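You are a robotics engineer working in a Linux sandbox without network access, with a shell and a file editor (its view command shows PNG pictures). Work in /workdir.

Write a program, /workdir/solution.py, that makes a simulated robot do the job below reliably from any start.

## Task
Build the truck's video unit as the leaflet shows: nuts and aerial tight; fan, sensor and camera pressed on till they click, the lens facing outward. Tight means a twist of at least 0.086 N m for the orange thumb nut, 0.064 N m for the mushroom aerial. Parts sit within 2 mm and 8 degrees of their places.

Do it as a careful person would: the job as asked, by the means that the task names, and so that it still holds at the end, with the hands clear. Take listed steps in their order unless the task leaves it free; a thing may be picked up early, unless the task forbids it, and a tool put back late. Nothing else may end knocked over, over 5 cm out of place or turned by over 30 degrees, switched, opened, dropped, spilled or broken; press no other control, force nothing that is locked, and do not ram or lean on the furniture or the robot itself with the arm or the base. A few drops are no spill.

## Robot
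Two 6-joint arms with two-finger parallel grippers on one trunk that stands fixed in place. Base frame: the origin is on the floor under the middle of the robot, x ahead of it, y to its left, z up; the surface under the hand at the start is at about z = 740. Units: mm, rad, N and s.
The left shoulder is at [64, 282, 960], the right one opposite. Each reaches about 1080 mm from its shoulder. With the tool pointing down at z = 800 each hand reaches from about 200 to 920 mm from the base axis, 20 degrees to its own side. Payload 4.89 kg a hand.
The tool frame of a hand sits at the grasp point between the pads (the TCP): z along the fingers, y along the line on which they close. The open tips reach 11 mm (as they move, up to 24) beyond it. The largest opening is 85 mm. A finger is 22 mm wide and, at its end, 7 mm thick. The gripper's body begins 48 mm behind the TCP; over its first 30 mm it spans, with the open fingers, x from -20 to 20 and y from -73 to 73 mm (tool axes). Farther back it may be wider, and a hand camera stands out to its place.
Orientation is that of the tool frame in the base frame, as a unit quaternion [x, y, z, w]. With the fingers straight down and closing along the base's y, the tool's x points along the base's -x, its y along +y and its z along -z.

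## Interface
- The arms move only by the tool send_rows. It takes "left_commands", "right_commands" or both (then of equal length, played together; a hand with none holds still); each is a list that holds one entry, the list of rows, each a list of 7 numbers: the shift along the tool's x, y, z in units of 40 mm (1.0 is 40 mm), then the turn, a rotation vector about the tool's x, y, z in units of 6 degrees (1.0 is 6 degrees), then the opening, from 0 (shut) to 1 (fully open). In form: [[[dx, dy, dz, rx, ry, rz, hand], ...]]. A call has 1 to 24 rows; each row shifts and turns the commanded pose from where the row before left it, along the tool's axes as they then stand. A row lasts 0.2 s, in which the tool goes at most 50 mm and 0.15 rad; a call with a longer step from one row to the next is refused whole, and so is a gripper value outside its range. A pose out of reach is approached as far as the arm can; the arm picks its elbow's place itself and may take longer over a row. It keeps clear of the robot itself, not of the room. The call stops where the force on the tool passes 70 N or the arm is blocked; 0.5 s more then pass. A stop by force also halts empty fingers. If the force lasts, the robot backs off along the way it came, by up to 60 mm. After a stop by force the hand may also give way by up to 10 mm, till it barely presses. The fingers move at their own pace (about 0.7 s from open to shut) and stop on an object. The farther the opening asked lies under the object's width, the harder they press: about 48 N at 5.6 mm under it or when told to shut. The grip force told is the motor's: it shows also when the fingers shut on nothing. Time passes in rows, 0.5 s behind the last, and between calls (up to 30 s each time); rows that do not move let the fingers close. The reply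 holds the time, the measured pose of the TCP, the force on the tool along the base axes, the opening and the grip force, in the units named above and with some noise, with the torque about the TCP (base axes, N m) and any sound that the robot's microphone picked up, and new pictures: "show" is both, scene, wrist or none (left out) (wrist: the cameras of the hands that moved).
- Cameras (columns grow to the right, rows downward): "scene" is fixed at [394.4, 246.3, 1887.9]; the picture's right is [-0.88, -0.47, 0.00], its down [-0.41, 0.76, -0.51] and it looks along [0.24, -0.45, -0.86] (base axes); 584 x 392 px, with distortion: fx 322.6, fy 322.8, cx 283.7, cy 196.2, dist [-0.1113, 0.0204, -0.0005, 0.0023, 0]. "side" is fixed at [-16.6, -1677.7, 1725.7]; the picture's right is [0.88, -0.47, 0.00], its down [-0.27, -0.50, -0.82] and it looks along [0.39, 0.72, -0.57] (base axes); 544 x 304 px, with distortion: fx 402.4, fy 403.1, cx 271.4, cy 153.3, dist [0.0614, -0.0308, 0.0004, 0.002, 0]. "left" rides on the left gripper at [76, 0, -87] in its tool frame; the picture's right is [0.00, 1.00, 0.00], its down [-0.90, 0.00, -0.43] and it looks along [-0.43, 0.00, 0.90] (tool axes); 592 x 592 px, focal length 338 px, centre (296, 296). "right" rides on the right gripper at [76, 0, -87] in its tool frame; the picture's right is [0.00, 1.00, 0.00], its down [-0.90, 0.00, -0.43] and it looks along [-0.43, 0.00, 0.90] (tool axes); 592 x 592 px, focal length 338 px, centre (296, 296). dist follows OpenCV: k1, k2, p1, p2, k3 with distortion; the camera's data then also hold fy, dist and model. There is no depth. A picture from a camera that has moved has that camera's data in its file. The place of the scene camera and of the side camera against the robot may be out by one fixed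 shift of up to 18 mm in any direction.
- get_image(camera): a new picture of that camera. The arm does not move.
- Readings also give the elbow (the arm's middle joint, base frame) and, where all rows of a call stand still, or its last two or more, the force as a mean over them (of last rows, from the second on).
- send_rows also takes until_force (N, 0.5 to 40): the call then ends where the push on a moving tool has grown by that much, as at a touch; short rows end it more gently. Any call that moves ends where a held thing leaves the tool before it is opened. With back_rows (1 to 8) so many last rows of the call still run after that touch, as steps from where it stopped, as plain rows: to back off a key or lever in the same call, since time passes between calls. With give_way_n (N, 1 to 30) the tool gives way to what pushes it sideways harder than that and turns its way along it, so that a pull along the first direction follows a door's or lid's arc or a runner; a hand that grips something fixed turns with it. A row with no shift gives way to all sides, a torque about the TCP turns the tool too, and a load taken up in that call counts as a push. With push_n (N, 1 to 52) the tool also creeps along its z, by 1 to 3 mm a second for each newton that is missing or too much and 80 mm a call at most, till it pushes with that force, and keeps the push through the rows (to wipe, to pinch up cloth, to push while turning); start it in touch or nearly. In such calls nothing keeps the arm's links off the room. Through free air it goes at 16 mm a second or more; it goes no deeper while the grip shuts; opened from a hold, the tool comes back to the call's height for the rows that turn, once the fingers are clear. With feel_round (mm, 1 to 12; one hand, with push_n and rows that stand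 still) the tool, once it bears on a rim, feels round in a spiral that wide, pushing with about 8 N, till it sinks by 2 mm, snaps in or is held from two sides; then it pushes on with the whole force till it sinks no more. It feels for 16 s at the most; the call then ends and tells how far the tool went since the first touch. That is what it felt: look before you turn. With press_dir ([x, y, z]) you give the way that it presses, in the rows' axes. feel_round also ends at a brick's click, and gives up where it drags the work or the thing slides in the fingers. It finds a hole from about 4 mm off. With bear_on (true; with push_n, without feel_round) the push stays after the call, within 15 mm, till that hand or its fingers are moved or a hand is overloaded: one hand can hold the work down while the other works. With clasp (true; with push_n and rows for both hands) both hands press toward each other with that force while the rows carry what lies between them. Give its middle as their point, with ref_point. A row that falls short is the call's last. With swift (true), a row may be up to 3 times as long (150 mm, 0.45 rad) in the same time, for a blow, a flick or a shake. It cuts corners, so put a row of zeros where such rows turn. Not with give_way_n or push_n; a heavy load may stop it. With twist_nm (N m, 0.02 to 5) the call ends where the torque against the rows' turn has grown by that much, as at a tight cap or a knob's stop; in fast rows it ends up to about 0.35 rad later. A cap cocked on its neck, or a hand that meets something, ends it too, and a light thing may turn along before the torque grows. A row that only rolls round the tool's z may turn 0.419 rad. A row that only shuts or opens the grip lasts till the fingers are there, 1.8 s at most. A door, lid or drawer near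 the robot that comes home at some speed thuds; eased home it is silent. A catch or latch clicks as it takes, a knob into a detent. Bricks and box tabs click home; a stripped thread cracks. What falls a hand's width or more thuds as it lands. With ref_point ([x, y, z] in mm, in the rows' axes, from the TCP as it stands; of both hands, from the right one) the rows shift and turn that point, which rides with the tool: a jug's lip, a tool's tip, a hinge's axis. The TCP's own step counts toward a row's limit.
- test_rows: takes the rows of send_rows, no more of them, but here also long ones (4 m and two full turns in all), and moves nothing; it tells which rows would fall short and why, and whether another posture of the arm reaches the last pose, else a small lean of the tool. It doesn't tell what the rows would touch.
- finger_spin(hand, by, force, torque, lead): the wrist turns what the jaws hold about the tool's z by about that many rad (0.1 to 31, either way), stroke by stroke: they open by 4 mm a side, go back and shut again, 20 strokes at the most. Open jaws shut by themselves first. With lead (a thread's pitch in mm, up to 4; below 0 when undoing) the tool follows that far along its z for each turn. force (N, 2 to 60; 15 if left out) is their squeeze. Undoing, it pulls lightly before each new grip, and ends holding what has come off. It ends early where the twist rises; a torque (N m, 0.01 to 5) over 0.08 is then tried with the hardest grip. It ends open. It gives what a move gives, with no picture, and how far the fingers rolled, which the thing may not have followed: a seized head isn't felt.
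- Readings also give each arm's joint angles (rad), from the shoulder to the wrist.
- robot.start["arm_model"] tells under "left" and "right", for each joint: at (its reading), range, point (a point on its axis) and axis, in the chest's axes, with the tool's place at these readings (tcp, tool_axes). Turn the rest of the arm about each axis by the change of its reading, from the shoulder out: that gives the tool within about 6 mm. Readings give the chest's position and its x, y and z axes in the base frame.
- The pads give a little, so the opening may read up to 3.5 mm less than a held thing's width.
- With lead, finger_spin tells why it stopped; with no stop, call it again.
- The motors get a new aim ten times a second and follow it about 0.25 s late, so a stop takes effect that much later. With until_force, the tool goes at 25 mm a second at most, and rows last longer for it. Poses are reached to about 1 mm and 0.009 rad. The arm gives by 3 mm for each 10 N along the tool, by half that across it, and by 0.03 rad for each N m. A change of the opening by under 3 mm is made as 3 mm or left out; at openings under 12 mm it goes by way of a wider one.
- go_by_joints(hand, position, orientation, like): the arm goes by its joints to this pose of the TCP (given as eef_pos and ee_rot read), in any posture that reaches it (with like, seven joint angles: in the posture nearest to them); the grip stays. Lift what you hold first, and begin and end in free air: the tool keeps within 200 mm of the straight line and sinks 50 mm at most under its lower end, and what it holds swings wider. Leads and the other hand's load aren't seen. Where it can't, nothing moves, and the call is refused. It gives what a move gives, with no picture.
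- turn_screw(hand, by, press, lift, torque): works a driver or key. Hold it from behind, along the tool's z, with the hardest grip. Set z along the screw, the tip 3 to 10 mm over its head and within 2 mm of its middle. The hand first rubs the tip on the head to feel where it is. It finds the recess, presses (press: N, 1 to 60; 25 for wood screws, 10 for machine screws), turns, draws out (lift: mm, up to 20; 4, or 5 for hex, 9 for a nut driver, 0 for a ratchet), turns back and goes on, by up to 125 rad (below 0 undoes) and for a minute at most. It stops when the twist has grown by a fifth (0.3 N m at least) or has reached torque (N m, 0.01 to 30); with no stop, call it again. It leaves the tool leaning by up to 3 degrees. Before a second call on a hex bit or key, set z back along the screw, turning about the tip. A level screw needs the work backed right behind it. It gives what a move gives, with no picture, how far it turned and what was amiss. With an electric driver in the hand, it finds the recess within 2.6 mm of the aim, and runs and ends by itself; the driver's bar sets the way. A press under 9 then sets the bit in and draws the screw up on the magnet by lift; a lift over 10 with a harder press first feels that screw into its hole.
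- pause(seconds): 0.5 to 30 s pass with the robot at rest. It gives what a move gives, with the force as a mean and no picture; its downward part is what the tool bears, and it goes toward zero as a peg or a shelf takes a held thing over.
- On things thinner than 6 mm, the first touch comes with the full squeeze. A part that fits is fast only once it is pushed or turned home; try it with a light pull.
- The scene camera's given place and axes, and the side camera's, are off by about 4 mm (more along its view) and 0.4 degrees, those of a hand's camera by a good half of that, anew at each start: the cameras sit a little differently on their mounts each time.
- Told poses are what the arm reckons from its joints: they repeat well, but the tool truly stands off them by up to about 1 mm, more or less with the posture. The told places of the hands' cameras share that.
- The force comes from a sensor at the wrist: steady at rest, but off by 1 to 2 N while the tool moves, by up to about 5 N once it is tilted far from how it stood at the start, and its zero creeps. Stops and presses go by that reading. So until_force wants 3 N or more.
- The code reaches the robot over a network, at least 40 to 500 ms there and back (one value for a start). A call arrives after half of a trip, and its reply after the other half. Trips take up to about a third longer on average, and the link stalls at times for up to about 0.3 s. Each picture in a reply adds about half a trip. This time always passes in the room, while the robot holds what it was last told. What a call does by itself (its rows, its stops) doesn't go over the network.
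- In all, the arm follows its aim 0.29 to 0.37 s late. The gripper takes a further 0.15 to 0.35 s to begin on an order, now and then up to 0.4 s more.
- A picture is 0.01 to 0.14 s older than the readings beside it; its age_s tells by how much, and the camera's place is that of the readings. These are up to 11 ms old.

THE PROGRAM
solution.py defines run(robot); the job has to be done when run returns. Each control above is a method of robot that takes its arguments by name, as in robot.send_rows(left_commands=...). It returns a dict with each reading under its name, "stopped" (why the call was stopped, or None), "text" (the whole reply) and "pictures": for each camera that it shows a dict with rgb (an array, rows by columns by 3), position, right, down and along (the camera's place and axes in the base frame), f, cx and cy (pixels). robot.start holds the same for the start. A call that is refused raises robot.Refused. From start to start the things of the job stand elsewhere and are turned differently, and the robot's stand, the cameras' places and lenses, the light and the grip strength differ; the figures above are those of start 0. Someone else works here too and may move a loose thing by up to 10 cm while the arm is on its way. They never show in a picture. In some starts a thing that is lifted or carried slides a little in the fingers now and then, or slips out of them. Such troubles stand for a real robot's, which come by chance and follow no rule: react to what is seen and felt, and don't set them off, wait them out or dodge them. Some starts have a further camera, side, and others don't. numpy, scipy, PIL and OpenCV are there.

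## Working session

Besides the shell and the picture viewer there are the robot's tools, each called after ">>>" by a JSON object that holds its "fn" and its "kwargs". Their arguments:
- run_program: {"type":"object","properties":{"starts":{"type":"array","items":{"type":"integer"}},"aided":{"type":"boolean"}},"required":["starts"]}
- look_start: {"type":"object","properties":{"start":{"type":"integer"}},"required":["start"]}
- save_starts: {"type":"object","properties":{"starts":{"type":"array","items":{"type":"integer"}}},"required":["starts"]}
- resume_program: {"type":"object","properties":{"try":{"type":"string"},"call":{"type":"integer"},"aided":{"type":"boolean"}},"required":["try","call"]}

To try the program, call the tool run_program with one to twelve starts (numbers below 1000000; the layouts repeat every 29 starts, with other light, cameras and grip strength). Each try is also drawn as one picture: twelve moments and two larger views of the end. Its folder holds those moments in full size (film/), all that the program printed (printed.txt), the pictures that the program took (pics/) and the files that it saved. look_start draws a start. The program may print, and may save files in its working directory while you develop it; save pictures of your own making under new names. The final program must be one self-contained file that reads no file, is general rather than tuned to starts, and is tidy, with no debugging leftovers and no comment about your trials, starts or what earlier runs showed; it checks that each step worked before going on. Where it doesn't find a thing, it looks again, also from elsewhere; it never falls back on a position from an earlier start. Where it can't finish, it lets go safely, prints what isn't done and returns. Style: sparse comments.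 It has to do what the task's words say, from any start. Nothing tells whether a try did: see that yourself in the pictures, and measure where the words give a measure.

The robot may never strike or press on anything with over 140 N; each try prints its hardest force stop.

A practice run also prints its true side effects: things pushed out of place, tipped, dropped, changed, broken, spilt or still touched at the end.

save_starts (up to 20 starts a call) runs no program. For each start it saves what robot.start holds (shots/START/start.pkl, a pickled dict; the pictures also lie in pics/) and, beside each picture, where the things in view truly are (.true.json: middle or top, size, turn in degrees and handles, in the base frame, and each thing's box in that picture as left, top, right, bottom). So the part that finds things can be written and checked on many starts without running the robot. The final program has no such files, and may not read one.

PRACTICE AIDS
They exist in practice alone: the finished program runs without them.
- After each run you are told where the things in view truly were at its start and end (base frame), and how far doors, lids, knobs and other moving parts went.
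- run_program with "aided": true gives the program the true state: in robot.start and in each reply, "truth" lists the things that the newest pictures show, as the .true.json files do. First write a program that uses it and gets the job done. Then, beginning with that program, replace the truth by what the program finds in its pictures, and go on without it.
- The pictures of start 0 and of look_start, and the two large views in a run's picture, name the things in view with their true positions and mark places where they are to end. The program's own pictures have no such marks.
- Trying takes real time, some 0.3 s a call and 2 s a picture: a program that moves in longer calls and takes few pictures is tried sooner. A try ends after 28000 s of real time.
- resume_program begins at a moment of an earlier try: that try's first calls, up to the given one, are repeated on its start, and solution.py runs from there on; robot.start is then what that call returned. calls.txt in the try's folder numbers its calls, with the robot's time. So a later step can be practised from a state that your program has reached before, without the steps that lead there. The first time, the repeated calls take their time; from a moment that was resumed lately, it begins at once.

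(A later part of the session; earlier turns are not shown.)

>>> {"fn": "run_program", "kwargs": {"starts": [300,301,302,303,304,305,306,307,308,309,310,311], "aided": false}}

```text
start 300: the program ran to its end; ended at 1506 s after 667 calls; force stops 0; side effects: none; picture: runs/044_start300/film.png
truly, at the start (base frame, mm): red grommet middle [701.0, 175.0, 751.0], turned -49.0 degrees; brass standoff middle [619.0, -159.0, 753.0], turned 1.0 degrees; red grommet middle [484.0, 62.0, 745.0], turned -166.0 degrees; brass standoff middle [536.0, -145.0, 753.0], turned 26.0 degrees; red grommet middle [510.0, -12.0, 751.0], turned -176.0 degrees; brass standoff middle [694.0, -192.0, 753.0], turned 138.0 degrees; red grommet middle [670.0, 134.0, 751.0], turned 130.0 degrees; brass standoff middle [493.0, -54.0, 745.0], turned -90.0 degrees; green power board middle [487.0, 220.0, 751.0], turned 15.0 degrees; purple transmitter board middle [681.0, -110.0, 756.0], turned 82.0 degrees; orange thumb nut middle [548.0, 77.0, 754.0], turned 114.0 degrees; orange thumb nut middle [695.0, 222.0, 754.0], turned 62.0 degrees; round fan middle [580.0, 236.0, 751.0], turned 107.0 degrees; white camera middle [572.0, 287.0, 760.0], turned 27.0 degrees; yellow position sensor middle [722.0, -20.0, 753.0], turned -70.0 degrees; mushroom aerial middle [680.0, 40.0, 755.0], turned 153.0 degrees
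truly, at the end (base frame, mm): red grommet middle [595.0, 37.0, 756.0], turned -180.0 degrees; brass standoff middle [595.0, 37.0, 770.0], turned 131.0 degrees; green power board middle [615.0, 57.0, 767.0], turned -90.0 degrees; purple transmitter board middle [615.0, 57.0, 787.0], turned -90.0 degrees; orange thumb nut middle [635.0, 37.0, 789.0], turned -142.0 degrees; orange thumb nut middle [595.0, 77.0, 789.0], turned 16.0 degrees; round fan middle [615.0, 57.0, 795.0], turned -145.0 degrees; white camera middle [615.0, 120.0, 765.0], turned -89.0 degrees; yellow position sensor middle [598.0, -1.0, 758.0], turned -45.0 degrees; mushroom aerial middle [632.0, -5.0, 789.0], turned 79.0 degrees; caddy middle [532.0, 417.0, 757.0], turned -90.0 degrees; folded club t-shirt middle [551.0, -328.0, 771.0], turned -89.0 degrees; folded club t-shirt middle [549.0, -336.0, 750.0], turned -91.0 degrees; stopwatch middle [671.0, 437.0, 748.0], turned -82.0 degrees; transponder middle [665.0, 360.0, 748.0], turned -102.0 degrees; thermometer middle [749.0, 360.0, 749.0], turned -84.0 degrees
the fingers did not get the camera; trying again

start 301: the program ran to its end; ended at 1413 s after 689 calls; force stops 0; side effects: none; picture: runs/044_start301/film.png
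truly, at the start (base frame, mm): red grommet middle [639.0, 121.0, 745.0], turned 112.0 degrees; brass standoff middle [824.0, 113.0, 753.0], turned 63.0 degrees; red grommet middle [835.0, 7.0, 751.0], turned -26.0 degrees; brass standoff middle [711.0, 85.0, 753.0], turned 1.0 degrees; red grommet middle [642.0, 200.0, 746.0], turned 91.0 degrees; brass standoff middle [631.0, -107.0, 747.0], turned -157.0 degrees; red grommet middle [843.0, 258.0, 751.0], turned -114.0 degrees; brass standoff middle [711.0, -11.0, 753.0], turned 125.0 degrees; green power board middle [782.0, 219.0, 752.0], turned -176.0 degrees; purple transmitter board middle [826.0, -81.0, 756.0], turned 116.0 degrees; orange thumb nut middle [634.0, -12.0, 748.0], turned -26.0 degrees; orange thumb nut middle [655.0, 159.0, 754.0], turned -143.0 degrees; round fan middle [839.0, 74.0, 751.0], turned 15.0 degrees; white camera middle [767.0, 300.0, 760.0], turned 31.0 degrees; yellow position sensor middle [899.0, -104.0, 747.0], turned -94.0 degrees; mushroom aerial middle [683.0, 37.0, 755.0], turned -45.0 degrees
truly, at the end (base frame, mm): red grommet middle [746.0, 73.0, 756.0], turned 131.0 degrees; brass standoff middle [746.0, 73.0, 770.0], turned 68.0 degrees; red grommet middle [786.0, 73.0, 756.0], turned -48.0 degrees; brass standoff middle [786.0, 33.0, 770.0], turned -2.0 degrees; red grommet middle [786.0, 33.0, 756.0], turned -91.0 degrees; brass standoff middle [786.0, 73.0, 770.0], turned 31.0 degrees; green power board middle [766.0, 53.0, 767.0], turned -89.0 degrees; purple transmitter board middle [766.0, 53.0, 787.0], turned -90.0 degrees; orange thumb nut middle [746.0, 73.0, 789.0], turned 152.0 degrees; orange thumb nut middle [786.0, 33.0, 789.0], turned 65.0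 degrees; round fan middle [766.0, 53.0, 795.0], turned -2.0 degrees; white camera middle [766.0, 116.0, 765.0], turned -90.0 degrees; yellow position sensor middle [749.0, -5.0, 758.0], turned -52.0 degrees; mushroom aerial middle [783.0, -9.0, 789.0], turned -113.0 degrees; caddy middle [682.0, 417.0, 757.0], turned -90.0 degrees; folded club t-shirt middle [701.0, -328.0, 771.0], turned -89.0 degrees

start 302: the program ran to its end; ended at 1317 s after 671 calls; force stops 0; side effects: none; picture: runs/044_start302/film.png
truly, at the start (base frame, mm): red grommet middle [712.0, 107.0, 751.0], turned 25.0 degrees; brass standoff middle [890.0, 26.0, 745.0], turned 93.0 degrees; red grommet middle [640.0, -26.0, 746.0], turned -85.0 degrees; brass standoff middle [865.0, -4.0, 753.0], turned 113.0 degrees; red grommet middle [705.0, -29.0, 751.0], turned -94.0 degrees; brass standoff middle [633.0, -112.0, 747.0], turned -134.0 degrees; red grommet middle [670.0, 185.0, 751.0], turned 93.0 degrees; brass standoff middle [723.0, -190.0, 753.0], turned -178.0 degrees; green power board middle [728.0, 202.0, 752.0], turned -27.0 degrees; purple transmitter board middle [638.0, 49.0, 754.0], turned 49.0 degrees; orange thumb nut middle [866.0, 323.0, 748.0], turned -168.0 degrees; orange thumb nut middle [868.0, 240.0, 754.0], turned 77.0 degrees; round fan middle [840.0, 180.0, 751.0], turned -90.0 degrees; white camera middle [635.0, 176.0, 754.0], turned 105.0 degrees; yellow position sensor middle [868.0, -163.0, 753.0], turned -161.0 degrees; mushroom aerial middle [846.0, -48.0, 756.0], turned 145.0 degrees
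truly, at the end (base frame, mm): brass standoff middle [787.0, 34.0, 770.0], turned 100.0 degrees; red grommet middle [786.0, 34.0, 756.0], turned 120.0 degrees; green power board middle [767.0, 54.0, 767.0], turned -90.0 degrees; purple transmitter board middle [767.0, 54.0, 787.0], turned -90.0 degrees; orange thumb nut middle [747.0, 75.0, 789.0], turned 165.0 degrees; orange thumb nut middle [787.0, 35.0, 789.0], turned 75.0 degrees; round fan middle [767.0, 54.0, 795.0], turned -100.0 degrees; white camera middle [767.0, 118.0, 765.0], turned -90.0 degrees; yellow position sensor middle [750.0, -3.0, 758.0], turned -89.0 degrees; mushroom aerial middle [784.0, -7.0, 789.0], turned -70.0 degrees; caddy middle [682.0, 417.0, 757.0], turned -90.0 degrees; folded club t-shirt middle [701.0, -328.0, 771.0], turned -89.0 degrees; folded club t-shirt middle [699.0, -336.0, 750.0], turned -91.0 degrees

start 303: the program ran to its end; ended at 1449 s after 700 calls; force stops 0; side effects: none; picture: runs/044_start303/film.png
truly, at the start (base frame, mm): red grommet middle [759.0, 119.0, 751.0], turned -51.0 degrees; brass standoff middle [788.0, -66.0, 747.0], turned 142.0 degrees; red grommet middle [584.0, -65.0, 751.0], turned -30.0 degrees; brass standoff middle [774.0, 84.0, 753.0], turned 10.0 degrees; red grommet middle [767.0, 251.0, 751.0], turned -120.0 degrees; brass standoff middle [561.0, 108.0, 753.0], turned -64.0 degrees; red grommet middle [765.0, 297.0, 751.0], turned 96.0 degrees; brass standoff middle [787.0, -194.0, 747.0], turned 155.0 degrees; green power board middle [662.0, 201.0, 752.0], turned 8.0 degrees; purple transmitter board middle [644.0, -158.0, 756.0], turned -115.0 degrees; orange thumb nut middle [676.0, -44.0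, 754.0], turned 103.0 degrees; orange thumb nut middle [655.0, 258.0, 754.0], turned 167.0 degrees; round fan middle [555.0, -7.0, 751.0], turned -55.0 degrees; white camera middle [750.0, 47.0, 760.0], turned 88.0 degrees; yellow position sensor middle [548.0, -104.0, 751.0], turned -3.0 degrees; mushroom aerial middle [764.0, -136.0, 752.0], turned -78.0 degrees
truly, at the end (base frame, mm): green power board middle [665.0, 52.0, 767.0], turned -90.0 degrees; purple transmitter board middle [666.0, 52.0, 787.0], turned -90.0 degrees; orange thumb nut middle [646.0, 72.0, 789.0], turned 154.0 degrees; orange thumb nut middle [686.0, 32.0, 789.0], turned 68.0 degrees; round fan middle [666.0, 52.0, 795.0], turned -72.0 degrees; white camera middle [666.0, 115.0, 765.0], turned -90.0 degrees; yellow position sensor middle [649.0, -6.0, 758.0], turned 19.0 degrees; mushroom aerial middle [683.0, -10.0, 789.0], turned -42.0 degrees; caddy middle [582.0, 417.0, 757.0], turned -90.0 degrees; folded club t-shirt middle [601.0, -328.0, 771.0], turned -89.0 degrees; folded club t-shirt middle [599.0, -336.0, 750.0], turned -91.0 degrees; stopwatch middle [721.0, 437.0, 748.0], turned -82.0 degrees; transponder middle [715.0, 360.0, 748.0], turned -102.0 degrees
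the fingers did not get the green board; trying again

start 304: the program ran to its end; ended at 1373 s after 684 calls; force stops 0; side effects: none; picture: runs/044_start304/film.png
truly, at the start (base frame, mm): red grommet middle [818.0, 229.0, 751.0], turned -176.0 degrees; brass standoff middle [638.0, -4.0, 747.0], turned -109.0 degrees; red grommet middle [701.0, -9.0, 751.0], turned -132.0 degrees; brass standoff middle [643.0, -92.0, 747.0], turned 169.0 degrees; red grommet middle [660.0, 134.0, 751.0], turned -123.0 degrees; brass standoff middle [811.0, -171.0, 753.0], turned 4.0 degrees; red grommet middle [854.0, -27.0, 751.0], turned -171.0 degrees; brass standoff middle [898.0, -50.0, 747.0], turned -72.0 degrees; green power board middle [753.0, 285.0, 752.0], turned -178.0 degrees; purple transmitter board middle [879.0, -99.0, 756.0], turned 0.0 degrees; orange thumb nut middle [889.0, -187.0, 748.0], turned -14.0 degrees; orange thumb nut middle [655.0, 65.0, 754.0], turned 9.0 degrees; round fan middle [841.0, 58.0, 751.0], turned 110.0 degrees; white camera middle [702.0, 104.0, 760.0], turned 119.0 degrees; yellow position sensor middle [786.0, -102.0, 753.0], turned 30.0 degrees; mushroom aerial middle [893.0, 36.0, 753.0], turned 70.0 degrees
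truly, at the end (base frame, mm): red grommet middle [786.0, 35.0, 756.0], turned -156.0 degrees; red grommet middle [746.0, 35.0, 756.0], turned -177.0 degrees; brass standoff middle [746.0, 35.0, 770.0], turned -135.0 degrees; green power board middle [766.0, 55.0, 767.0], turned -90.0 degrees; purple transmitter board middle [766.0, 55.0, 787.0], turned -90.0 degrees; orange thumb nut middle [746.0, 75.0, 789.0], turned 152.0 degrees; orange thumb nut middle [786.0, 35.0, 789.0], turned 140.0 degrees; round fan middle [766.0, 55.0, 795.0], turned 93.0 degrees; white camera middle [766.0, 118.0, 765.0], turned -89.0 degrees; yellow position sensor middle [749.0, -3.0, 758.0], turned 69.0 degrees; mushroom aerial middle [783.0, -7.0, 789.0], turned 107.0 degrees; caddy middle [682.0, 417.0, 757.0], turned -90.0 degrees; folded club t-shirt middle [701.0, -328.0, 771.0], turned -89.0 degrees; folded club t-shirt middle [699.0, -336.0, 750.0], turned -91.0 degrees

start 305: the program ran to its end; ended at 1406 s after 675 calls; force stops 0; side effects: none; picture: runs/044_start305/film.png
truly, at the start (base frame, mm): red grommet middle [770.0, 288.0, 751.0], turned 117.0 degrees; brass standoff middle [598.0, 156.0, 753.0], turned -16.0 degrees; red grommet middle [773.0, 121.0, 751.0], turned 71.0 degrees; brass standoff middle [583.0, 114.0, 753.0], turned 38.0 degrees; red grommet middle [620.0, -107.0, 751.0], turned 68.0 degrees; brass standoff middle [597.0, 48.0, 753.0], turned 114.0 degrees; red grommet middle [728.0, -75.0, 751.0], turned -8.0 degrees; brass standoff middle [604.0, -10.0, 753.0], turned -41.0 degrees; green power board middle [656.0, 245.0, 752.0], turned 171.0 degrees; purple transmitter board middle [531.0, -31.0, 753.0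], turned 172.0 degrees; orange thumb nut middle [562.0, 48.0, 754.0], turned 165.0 degrees; orange thumb nut middle [734.0, 284.0, 754.0], turned -41.0 degrees; round fan middle [543.0, 178.0, 749.0], turned 121.0 degrees; white camera middle [787.0, 249.0, 758.0], turned -57.0 degrees; yellow position sensor middle [788.0, -112.0, 750.0], turned 176.0 degrees; mushroom aerial middle [749.0, 5.0, 755.0], turned -91.0 degrees
truly, at the end (base frame, mm): red grommet middle [642.0, 37.0, 756.0], turned 39.0 degrees; brass standoff middle [642.0, 37.0, 770.0], turned -143.0 degrees; green power board middle [662.0, 57.0, 767.0], turned -89.0 degrees; purple transmitter board middle [662.0, 58.0, 787.0], turned -90.0 degrees; orange thumb nut middle [642.0, 77.0, 789.0], turned 16.0 degrees; orange thumb nut middle [682.0, 37.0, 789.0], turned 95.0 degrees; round fan middle [662.0, 58.0, 795.0], turned 76.0 degrees; white camera middle [662.0, 120.0, 765.0], turned -90.0 degrees; yellow position sensor middle [645.0, -1.0, 758.0], turned 55.0 degrees; mushroom aerial middle [679.0, -5.0, 789.0], turned 107.0 degrees; caddy middle [582.0, 417.0, 757.0], turned -90.0 degrees; folded club t-shirt middle [601.0, -328.0, 771.0], turned -89.0 degrees; folded club t-shirt middle [599.0, -336.0, 750.0], turned -91.0 degrees; stopwatch middle [721.0, 437.0, 748.0], turned -82.0 degrees; transponder middle [715.0, 360.0, 748.0], turned -102.0 degrees

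start 306: the program ran to its end; ended at 1619 s after 713 calls; force stops 0; side effects: none; picture: runs/044_start306/film.png
truly, at the start (base frame, mm): red grommet middle [816.0, 240.0, 751.0], turned 164.0 degrees; brass standoff middle [706.0, -81.0, 753.0], turned -147.0 degrees; red grommet middle [638.0, 306.0, 745.0], turned 45.0 degrees; brass standoff middle [635.0, 239.0, 747.0], turned -46.0 degrees; red grommet middle [822.0, -103.0, 751.0], turned 73.0 degrees; brass standoff middle [859.0, -172.0, 753.0], turned -96.0 degrees; red grommet middle [631.0, -132.0, 745.0], turned 92.0 degrees; brass standoff middle [642.0, 28.0, 745.0], turned -89.0 degrees; green power board middle [876.0, 171.0, 752.0], turned 71.0 degrees; purple transmitter board middle [718.0, -143.0, 756.0], turned -76.0 degrees; orange thumb nut middle [660.0, 125.0, 754.0], turned -26.0 degrees; orange thumb nut middle [855.0, 251.0, 754.0], turned 42.0 degrees; round fan middle [880.0, -36.0, 751.0], turned 44.0 degrees; white camera middle [749.0, 316.0, 761.0], turned 90.0 degrees; yellow position sensor middle [805.0, -168.0, 753.0], turned -144.0 degrees; mushroom aerial middle [695.0, 20.0, 755.0], turned 68.0 degrees
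truly, at the end (base frame, mm): brass standoff middle [786.0, 34.0, 770.0], turned 152.0 degrees; red grommet middle [786.0, 34.0, 756.0], turned 51.0 degrees; green power board middle [766.0, 55.0, 767.0], turned -90.0 degrees; purple transmitter board middle [766.0, 54.0, 787.0], turned -90.0 degrees; orange thumb nut middle [746.0, 74.0, 789.0], turned 15.0 degrees; orange thumb nut middle [786.0, 34.0, 789.0], turned 75.0 degrees; round fan middle [766.0, 54.0, 795.0], turned -98.0 degrees; white camera middle [766.0, 117.0, 765.0], turned -90.0 degrees; yellow position sensor middle [749.0, -4.0, 758.0], turned -122.0 degrees; mushroom aerial middle [783.0, -8.0, 789.0], turned -103.0 degrees; caddy middle [682.0, 418.0, 757.0], turned -90.0 degrees; folded club t-shirt middle [701.0, -328.0, 771.0], turned -89.0 degrees; folded club t-shirt middle [699.0, -336.0, 750.0], turned -91.0 degrees

start 307: the program ran to its end; ended at 1564 s after 646 calls; force stops 0; side effects: none; picture: runs/044_start307/film.png
truly, at the start (base frame, mm): brass standoff middle [577.0, -136.0, 753.0], turned -18.0 degrees; red grommet middle [437.0, 60.0, 745.0], turned 68.0 degrees; brass standoff middle [610.0, -68.0, 753.0], turned 121.0 degrees; red grommet middle [623.0, -14.0, 751.0], turned 92.0 degrees; brass standoff middle [646.0, -67.0, 753.0], turned -105.0 degrees; brass standoff middle [664.0, 10.0, 753.0], turned 177.0 degrees; green power board middle [544.0, 193.0, 752.0], turned -90.0 degrees; purple transmitter board middle [565.0, -80.0, 756.0], turned -90.0 degrees; orange thumb nut middle [580.0, -185.0, 754.0], turned 38.0 degrees; orange thumb nut middle [509.0, 90.0, 754.0], turned 112.0 degrees; round fan middle [670.0, 175.0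, 751.0], turned 149.0 degrees; white camera middle [543.0, 251.0, 760.0], turned 130.0 degrees; yellow position sensor middle [629.0, -119.0, 753.0], turned 41.0 degrees; mushroom aerial middle [501.0, 32.0, 756.0], turned -119.0 degrees; thermometer middle [699.0, 360.0, 749.0], turned -84.0 degrees; transponder middle [615.0, 360.0, 748.0], turned -102.0 degrees
truly, at the end (base frame, mm): green power board middle [564.0, 55.0, 767.0], turned -90.0 degrees; purple transmitter board middle [564.0, 56.0, 787.0], turned -90.0 degrees; orange thumb nut middle [584.0, 36.0, 789.0], turned -137.0 degrees; orange thumb nut middle [544.0, 76.0, 789.0], turned 66.0 degrees; round fan middle [564.0, 56.0, 795.0], turned 127.0 degrees; white camera middle [564.0, 119.0, 765.0], turned -89.0 degrees; yellow position sensor middle [548.0, -2.0, 758.0], turned 108.0 degrees; mushroom aerial middle [582.0, -6.0, 789.0], turned -71.0 degrees; folded club t-shirt middle [501.0, -328.0, 771.0], turned -89.0 degrees; caddy middle [482.0, 417.0, 757.0], turned -90.0 degrees; folded club t-shirt middle [499.0, -336.0, 750.0], turned -91.0 degrees; stopwatch middle [621.0, 437.0, 748.0], turned -82.0 degrees; transponder middle [615.0, 360.0, 748.0], turned -102.0 degrees; thermometer middle [699.0, 360.0, 749.0], turned -84.0 degrees; tachometer middle [710.0, 435.0, 749.0], turned -95.0 degrees

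start 308: the program ran to its end; ended at 1551 s after 701 calls; force stops 0; side effects: none; picture: runs/044_start308/film.png
truly, at the start (base frame, mm): red grommet middle [627.0, 289.0, 751.0], turned -4.0 degrees; brass standoff middle [617.0, -42.0, 753.0], turned 142.0 degrees; red grommet middle [551.0, 152.0, 751.0], turned -170.0 degrees; brass standoff middle [639.0, -191.0, 753.0], turned 13.0 degrees; red grommet middle [621.0, 216.0, 751.0], turned 127.0 degrees; brass standoff middle [444.0, -44.0, 747.0], turned -47.0 degrees; red grommet middle [695.0, 127.0, 745.0], turned 123.0 degrees; brass standoff middle [440.0, -180.0, 747.0], turned 130.0 degrees; green power board middle [555.0, 248.0, 752.0], turned 164.0 degrees; purple transmitter board middle [473.0, 18.0, 756.0], turned -65.0 degrees; orange thumb nut middle [670.0, -44.0, 754.0], turned -89.0 degrees; orange thumb nut middle [667.0, -10.0, 754.0], turned -174.0 degrees; round fan middle [447.0, 87.0, 750.0], turned -161.0 degrees; white camera middle [688.0, 180.0, 758.0], turned -41.0 degrees; yellow position sensor middle [620.0, -100.0, 753.0], turned -81.0 degrees; mushroom aerial middle [455.0, -106.0, 752.0], turned 163.0 degrees
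truly, at the end (base frame, mm): brass standoff middle [585.0, 75.0, 770.0], turned -7.0 degrees; green power board middle [566.0, 54.0, 767.0], turned -90.0 degrees; purple transmitter board middle [565.0, 54.0, 787.0], turned -90.0 degrees; orange thumb nut middle [546.0, 74.0, 789.0], turned 133.0 degrees; orange thumb nut middle [586.0, 34.0, 789.0], turned -143.0 degrees; round fan middle [565.0, 54.0, 795.0], turned 172.0 degrees; white camera middle [566.0, 117.0, 765.0], turned -91.0 degrees; yellow position sensor middle [549.0, -4.0, 758.0], turned -37.0 degrees; mushroom aerial middle [583.0, -8.0, 789.0], turned -140.0 degrees; folded club t-shirt middle [501.0, -328.0, 771.0], turned -89.0 degrees; caddy middle [482.0, 417.0, 757.0], turned -90.0 degrees; folded club t-shirt middle [499.0, -336.0, 750.0], turned -91.0 degrees; stopwatch middle [621.0, 437.0, 748.0], turned -82.0 degrees; transponder middle [615.0, 360.0, 748.0], turned -102.0 degrees; thermometer middle [699.0, 360.0, 749.0], turned -84.0 degrees; tachometer middle [710.0, 435.0, 749.0], turned -95.0 degrees
the fingers did not get the green board; trying again

start 309: the program ran to its end; ended at 1333 s after 634 calls; force stops 0; side effects: none; picture: runs/044_start309/film.png
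truly, at the start (base frame, mm): red grommet middle [729.0, 208.0, 751.0], turned -130.0 degrees; brass standoff middle [733.0, 296.0, 753.0], turned 77.0 degrees; red grommet middle [622.0, 71.0, 751.0], turned -41.0 degrees; brass standoff middle [849.0, -82.0, 747.0], turned 139.0 degrees; red grommet middle [776.0, 142.0, 751.0], turned 48.0 degrees; brass standoff middle [822.0, 132.0, 753.0], turned 152.0 degrees; red grommet middle [627.0, 111.0, 751.0], turned -132.0 degrees; brass standoff middle [774.0, 72.0, 753.0], turned -177.0 degrees; green power board middle [580.0, 212.0, 750.0], turned 129.0 degrees; purple transmitter board middle [604.0, -8.0, 756.0], turned -174.0 degrees; orange thumb nut middle [849.0, -19.0, 748.0], turned 35.0 degrees; orange thumb nut middle [856.0, 179.0, 748.0], turned -175.0 degrees; round fan middle [737.0, -72.0, 751.0], turned 48.0 degrees; white camera middle [771.0, 193.0, 760.0], turned -108.0 degrees; yellow position sensor middle [599.0, -99.0, 752.0], turned 86.0 degrees; mushroom aerial middle [824.0, -168.0, 753.0], turned 47.0 degrees
truly, at the end (base frame, mm): green power board middle [715.0, 54.0, 767.0], turned -90.0 degrees; purple transmitter board middle [715.0, 54.0, 787.0], turned -90.0 degrees; orange thumb nut middle [695.0, 74.0, 789.0], turned 41.0 degrees; orange thumb nut middle [735.0, 35.0, 789.0], turned -86.0 degrees; round fan middle [715.0, 54.0, 795.0], turned 30.0 degrees; white camera middle [715.0, 117.0, 765.0], turned -90.0 degrees; yellow position sensor middle [698.0, -4.0, 758.0], turned 119.0 degrees; mushroom aerial middle [732.0, -8.0, 789.0], turned -103.0 degrees; caddy middle [632.0, 417.0, 757.0], turned -90.0 degrees; folded club t-shirt middle [651.0, -328.0, 771.0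], turned -89.0 degrees; folded club t-shirt middle [649.0, -336.0, 750.0], turned -91.0 degrees

start 310: the program ran to its end; ended at 1563 s after 769 calls; force stops 0; side effects: none; picture: runs/044_start310/film.png
truly, at the start (base frame, mm): red grommet middle [793.0, 69.0, 751.0], turned 132.0 degrees; brass standoff middle [747.0, 190.0, 753.0], turned -119.0 degrees; red grommet middle [760.0, 158.0, 751.0], turned -80.0 degrees; brass standoff middle [639.0, 175.0, 753.0], turned -122.0 degrees; red grommet middle [713.0, -86.0, 751.0], turned -32.0 degrees; brass standoff middle [786.0, -191.0, 753.0], turned -116.0 degrees; red grommet middle [776.0, -72.0, 751.0], turned -16.0 degrees; brass standoff middle [835.0, -176.0, 745.0], turned 95.0 degrees; green power board middle [811.0, 271.0, 752.0], turned -168.0 degrees; purple transmitter board middle [618.0, -139.0, 756.0], turned 146.0 degrees; orange thumb nut middle [697.0, 164.0, 754.0], turned -151.0 degrees; orange thumb nut middle [591.0, 201.0, 748.0], turned -163.0 degrees; round fan middle [830.0, -70.0, 751.0], turned 75.0 degrees; white camera middle [675.0, 312.0, 758.0], turned -148.0 degrees; yellow position sensor middle [753.0, -150.0, 753.0], turned 57.0 degrees; mushroom aerial middle [648.0, 75.0, 755.0], turned -172.0 degrees
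truly, at the end (base frame, mm): green power board middle [714.0, 54.0, 767.0], turned -89.0 degrees; purple transmitter board middle [714.0, 54.0, 787.0], turned -90.0 degrees; orange thumb nut middle [694.0, 74.0, 789.0], turned 45.0 degrees; orange thumb nut middle [734.0, 34.0, 789.0], turned 64.0 degrees; round fan middle [714.0, 54.0, 795.0], turned 79.0 degrees; white camera middle [714.0, 117.0, 765.0], turned -90.0 degrees; yellow position sensor middle [697.0, -4.0, 758.0], turned 94.0 degrees; mushroom aerial middle [731.0, -8.0, 789.0], turned -141.0 degrees; caddy middle [632.0, 418.0, 757.0], turned -90.0 degrees; folded club t-shirt middle [651.0, -328.0, 771.0], turned -89.0 degrees; folded club t-shirt middle [649.0, -336.0, 750.0], turned -91.0 degrees
the fingers did not get the grommet; trying again

start 311: the program ran to its end; ended at 1515 s after 719 calls; force stops 0; side effects: none; picture: runs/044_start311/film.png
truly, at the start (base frame, mm): red grommet middle [817.0, 234.0, 751.0], turned 155.0 degrees; brass standoff middle [676.0, 176.0, 753.0], turned -16.0 degrees; red grommet middle [701.0, 319.0, 745.0], turned 92.0 degrees; brass standoff middle [815.0, -89.0, 753.0], turned -142.0 degrees; red grommet middle [849.0, -18.0, 751.0], turned -15.0 degrees; brass standoff middle [717.0, -192.0, 753.0], turned -126.0 degrees; red grommet middle [777.0, 215.0, 751.0], turned -78.0 degrees; brass standoff middle [884.0, -205.0, 745.0], turned 21.0 degrees; green power board middle [756.0, 272.0, 752.0], turned -2.0 degrees; purple transmitter board middle [692.0, 12.0, 756.0], turned -89.0 degrees; orange thumb nut middle [849.0, -167.0, 754.0], turned -97.0 degrees; orange thumb nut middle [663.0, 77.0, 754.0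], turned -159.0 degrees; round fan middle [639.0, 242.0, 749.0], turned 153.0 degrees; white camera middle [897.0, 212.0, 754.0], turned 81.0 degrees; yellow position sensor middle [741.0, -56.0, 753.0], turned 159.0 degrees; mushroom aerial middle [720.0, -148.0, 755.0], turned 111.0 degrees
truly, at the end (base frame, mm): red grommet middle [785.0, 36.0, 756.0], turned 168.0 degrees; red grommet middle [745.0, 36.0, 756.0], turned 36.0 degrees; brass standoff middle [785.0, 36.0, 770.0], turned 58.0 degrees; green power board middle [765.0, 56.0, 767.0], turned -90.0 degrees; purple transmitter board middle [765.0, 56.0, 787.0], turned -90.0 degrees; orange thumb nut middle [745.0, 76.0, 789.0], turned 121.0 degrees; orange thumb nut middle [785.0, 36.0, 789.0], turned 90.0 degrees; round fan middle [765.0, 56.0, 795.0], turned -138.0 degrees; white camera middle [765.0, 119.0, 765.0], turned -90.0 degrees; yellow position sensor middle [749.0, -2.0, 758.0], turned 75.0 degrees; mushroom aerial middle [783.0, -6.0, 789.0], turned -101.0 degrees; caddy middle [682.0, 417.0, 757.0], turned -90.0 degrees; folded club t-shirt middle [701.0, -328.0, 771.0], turned -89.0 degrees; folded club t-shirt middle [699.0, -336.0, 750.0], turned -91.0 degrees
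the fingers did not get the grommet; trying again
the hand met something near the standoff; trying again
```

```bash
cd /workdir; cmp solution.py runs/044_start311/solution.py && cmp solution.py bak/solution_v7.py && echo same_file; grep -c -E "DEV ONLY|pickle|truth" solution.py; for d in runs/044_start*; do echo "$d: $(tr '\n' '|' < $d/printed.txt)"; done; python - <<'EOF'
import glob,cv2,numpy as np
ims=[]
for d in sorted(glob.glob('runs/044_start*')):
    f=sorted((f for f in glob.glob(d+'/pics/*.png')),key=lambda f:int(f.split('/')[-1].split('_')[0]))[-1]
    im=cv2.resize(cv2.imread(f),(400,400),interpolation=cv2.INTER_AREA)
    cv2.putText(im,d[-3:],(6,22),0,.7,(0,0,0),4); cv2.putText(im,d[-3:],(6,22),0,.7,(255,255,255),2); ims.append(im)
cv2.imwrite('v/final.png',np.vstack([np.hstack(ims[i:i+4]) for i in range(0,12,4)]))
EOF
```

```text
same_file
0
runs/044_start300: the fingers did not get the camera; trying again|
runs/044_start301: 
runs/044_start302: 
runs/044_start303: the fingers did not get the green board; trying again|
runs/044_start304: 
runs/044_start305: 
runs/044_start306: 
runs/044_start307: 
runs/044_start308: the fingers did not get the green board; trying again|
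runs/044_start309: 
runs/044_start310: the fingers did not get the grommet; trying again|
runs/044_start311: the fingers did not get the grommet; trying again|the hand met something near the standoff; trying again|
```

View /workdir/v/final.png

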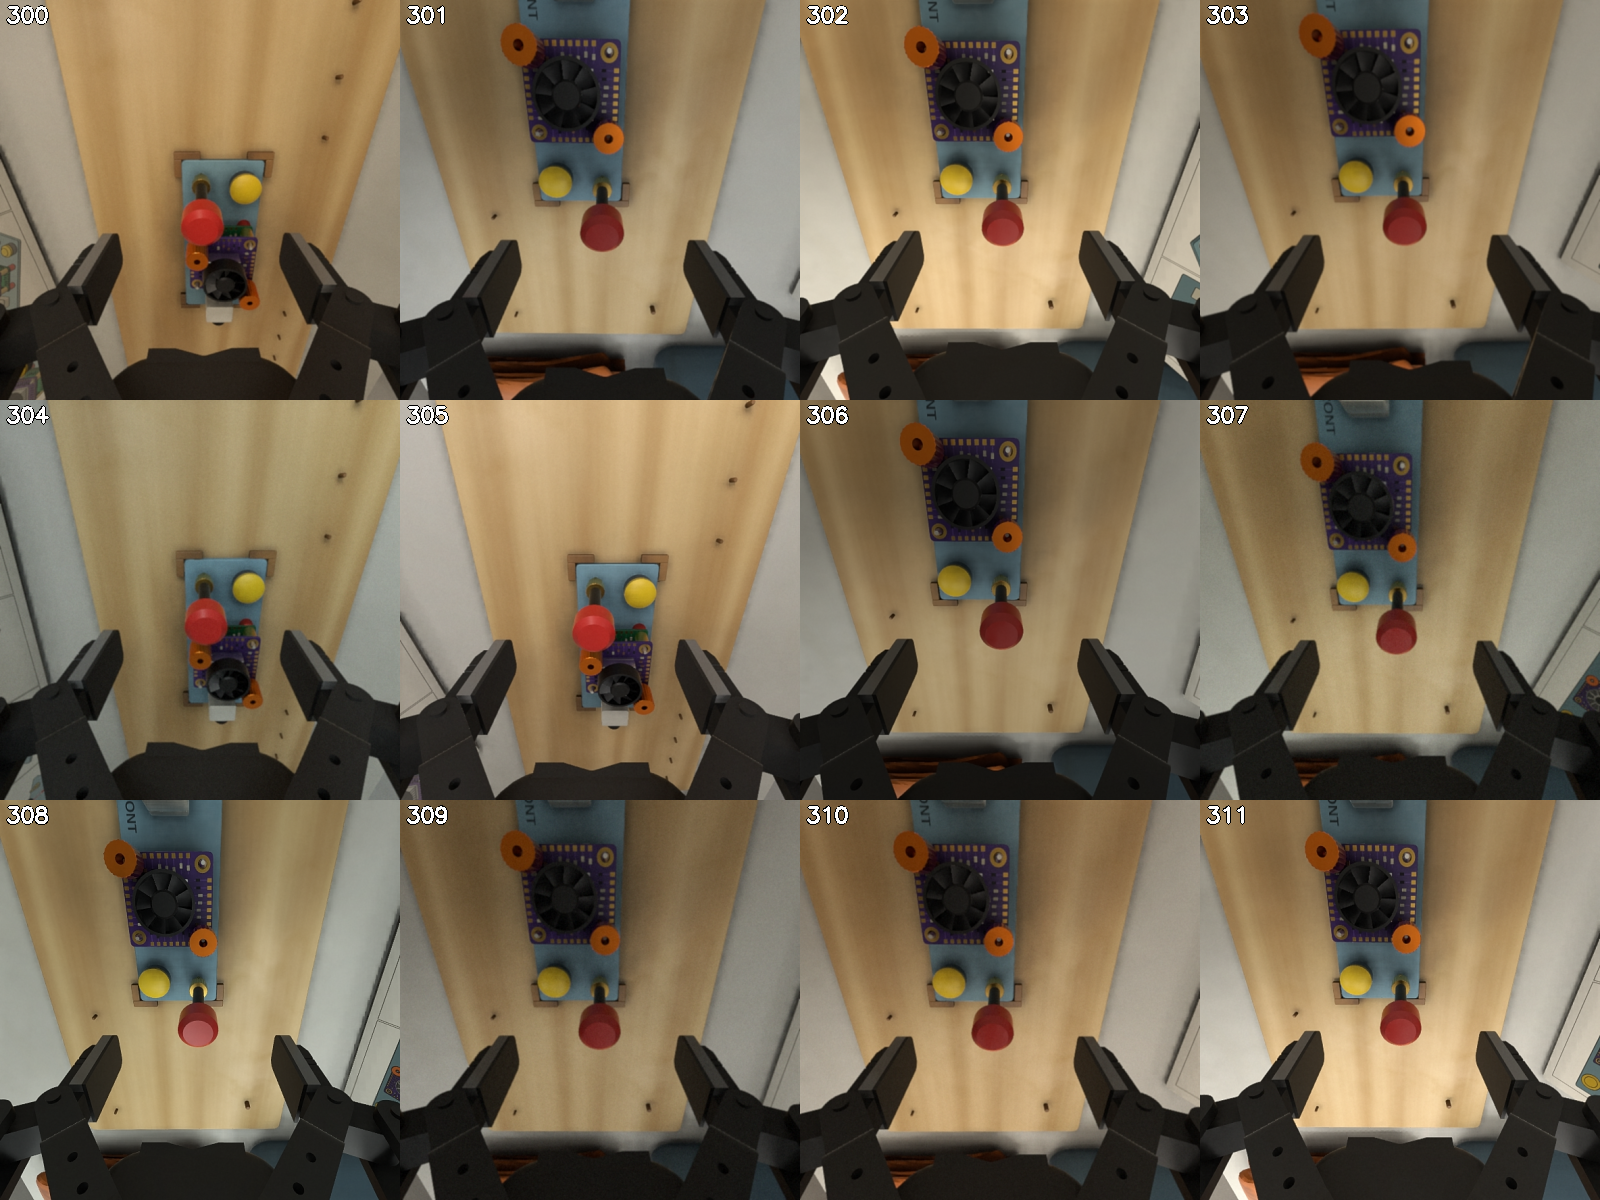

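View /workdir/runs/044_start311/film.png

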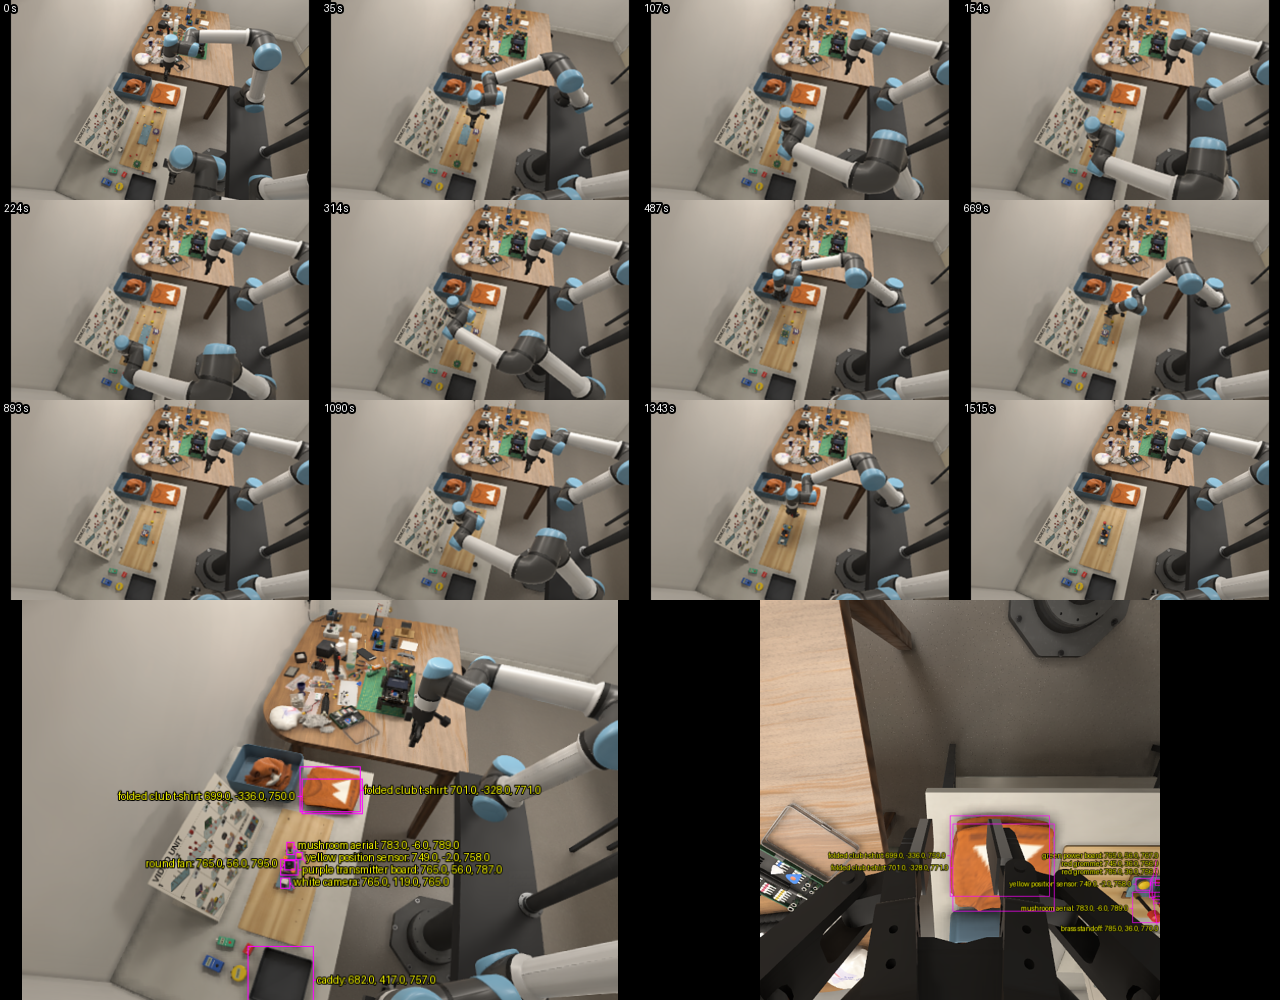

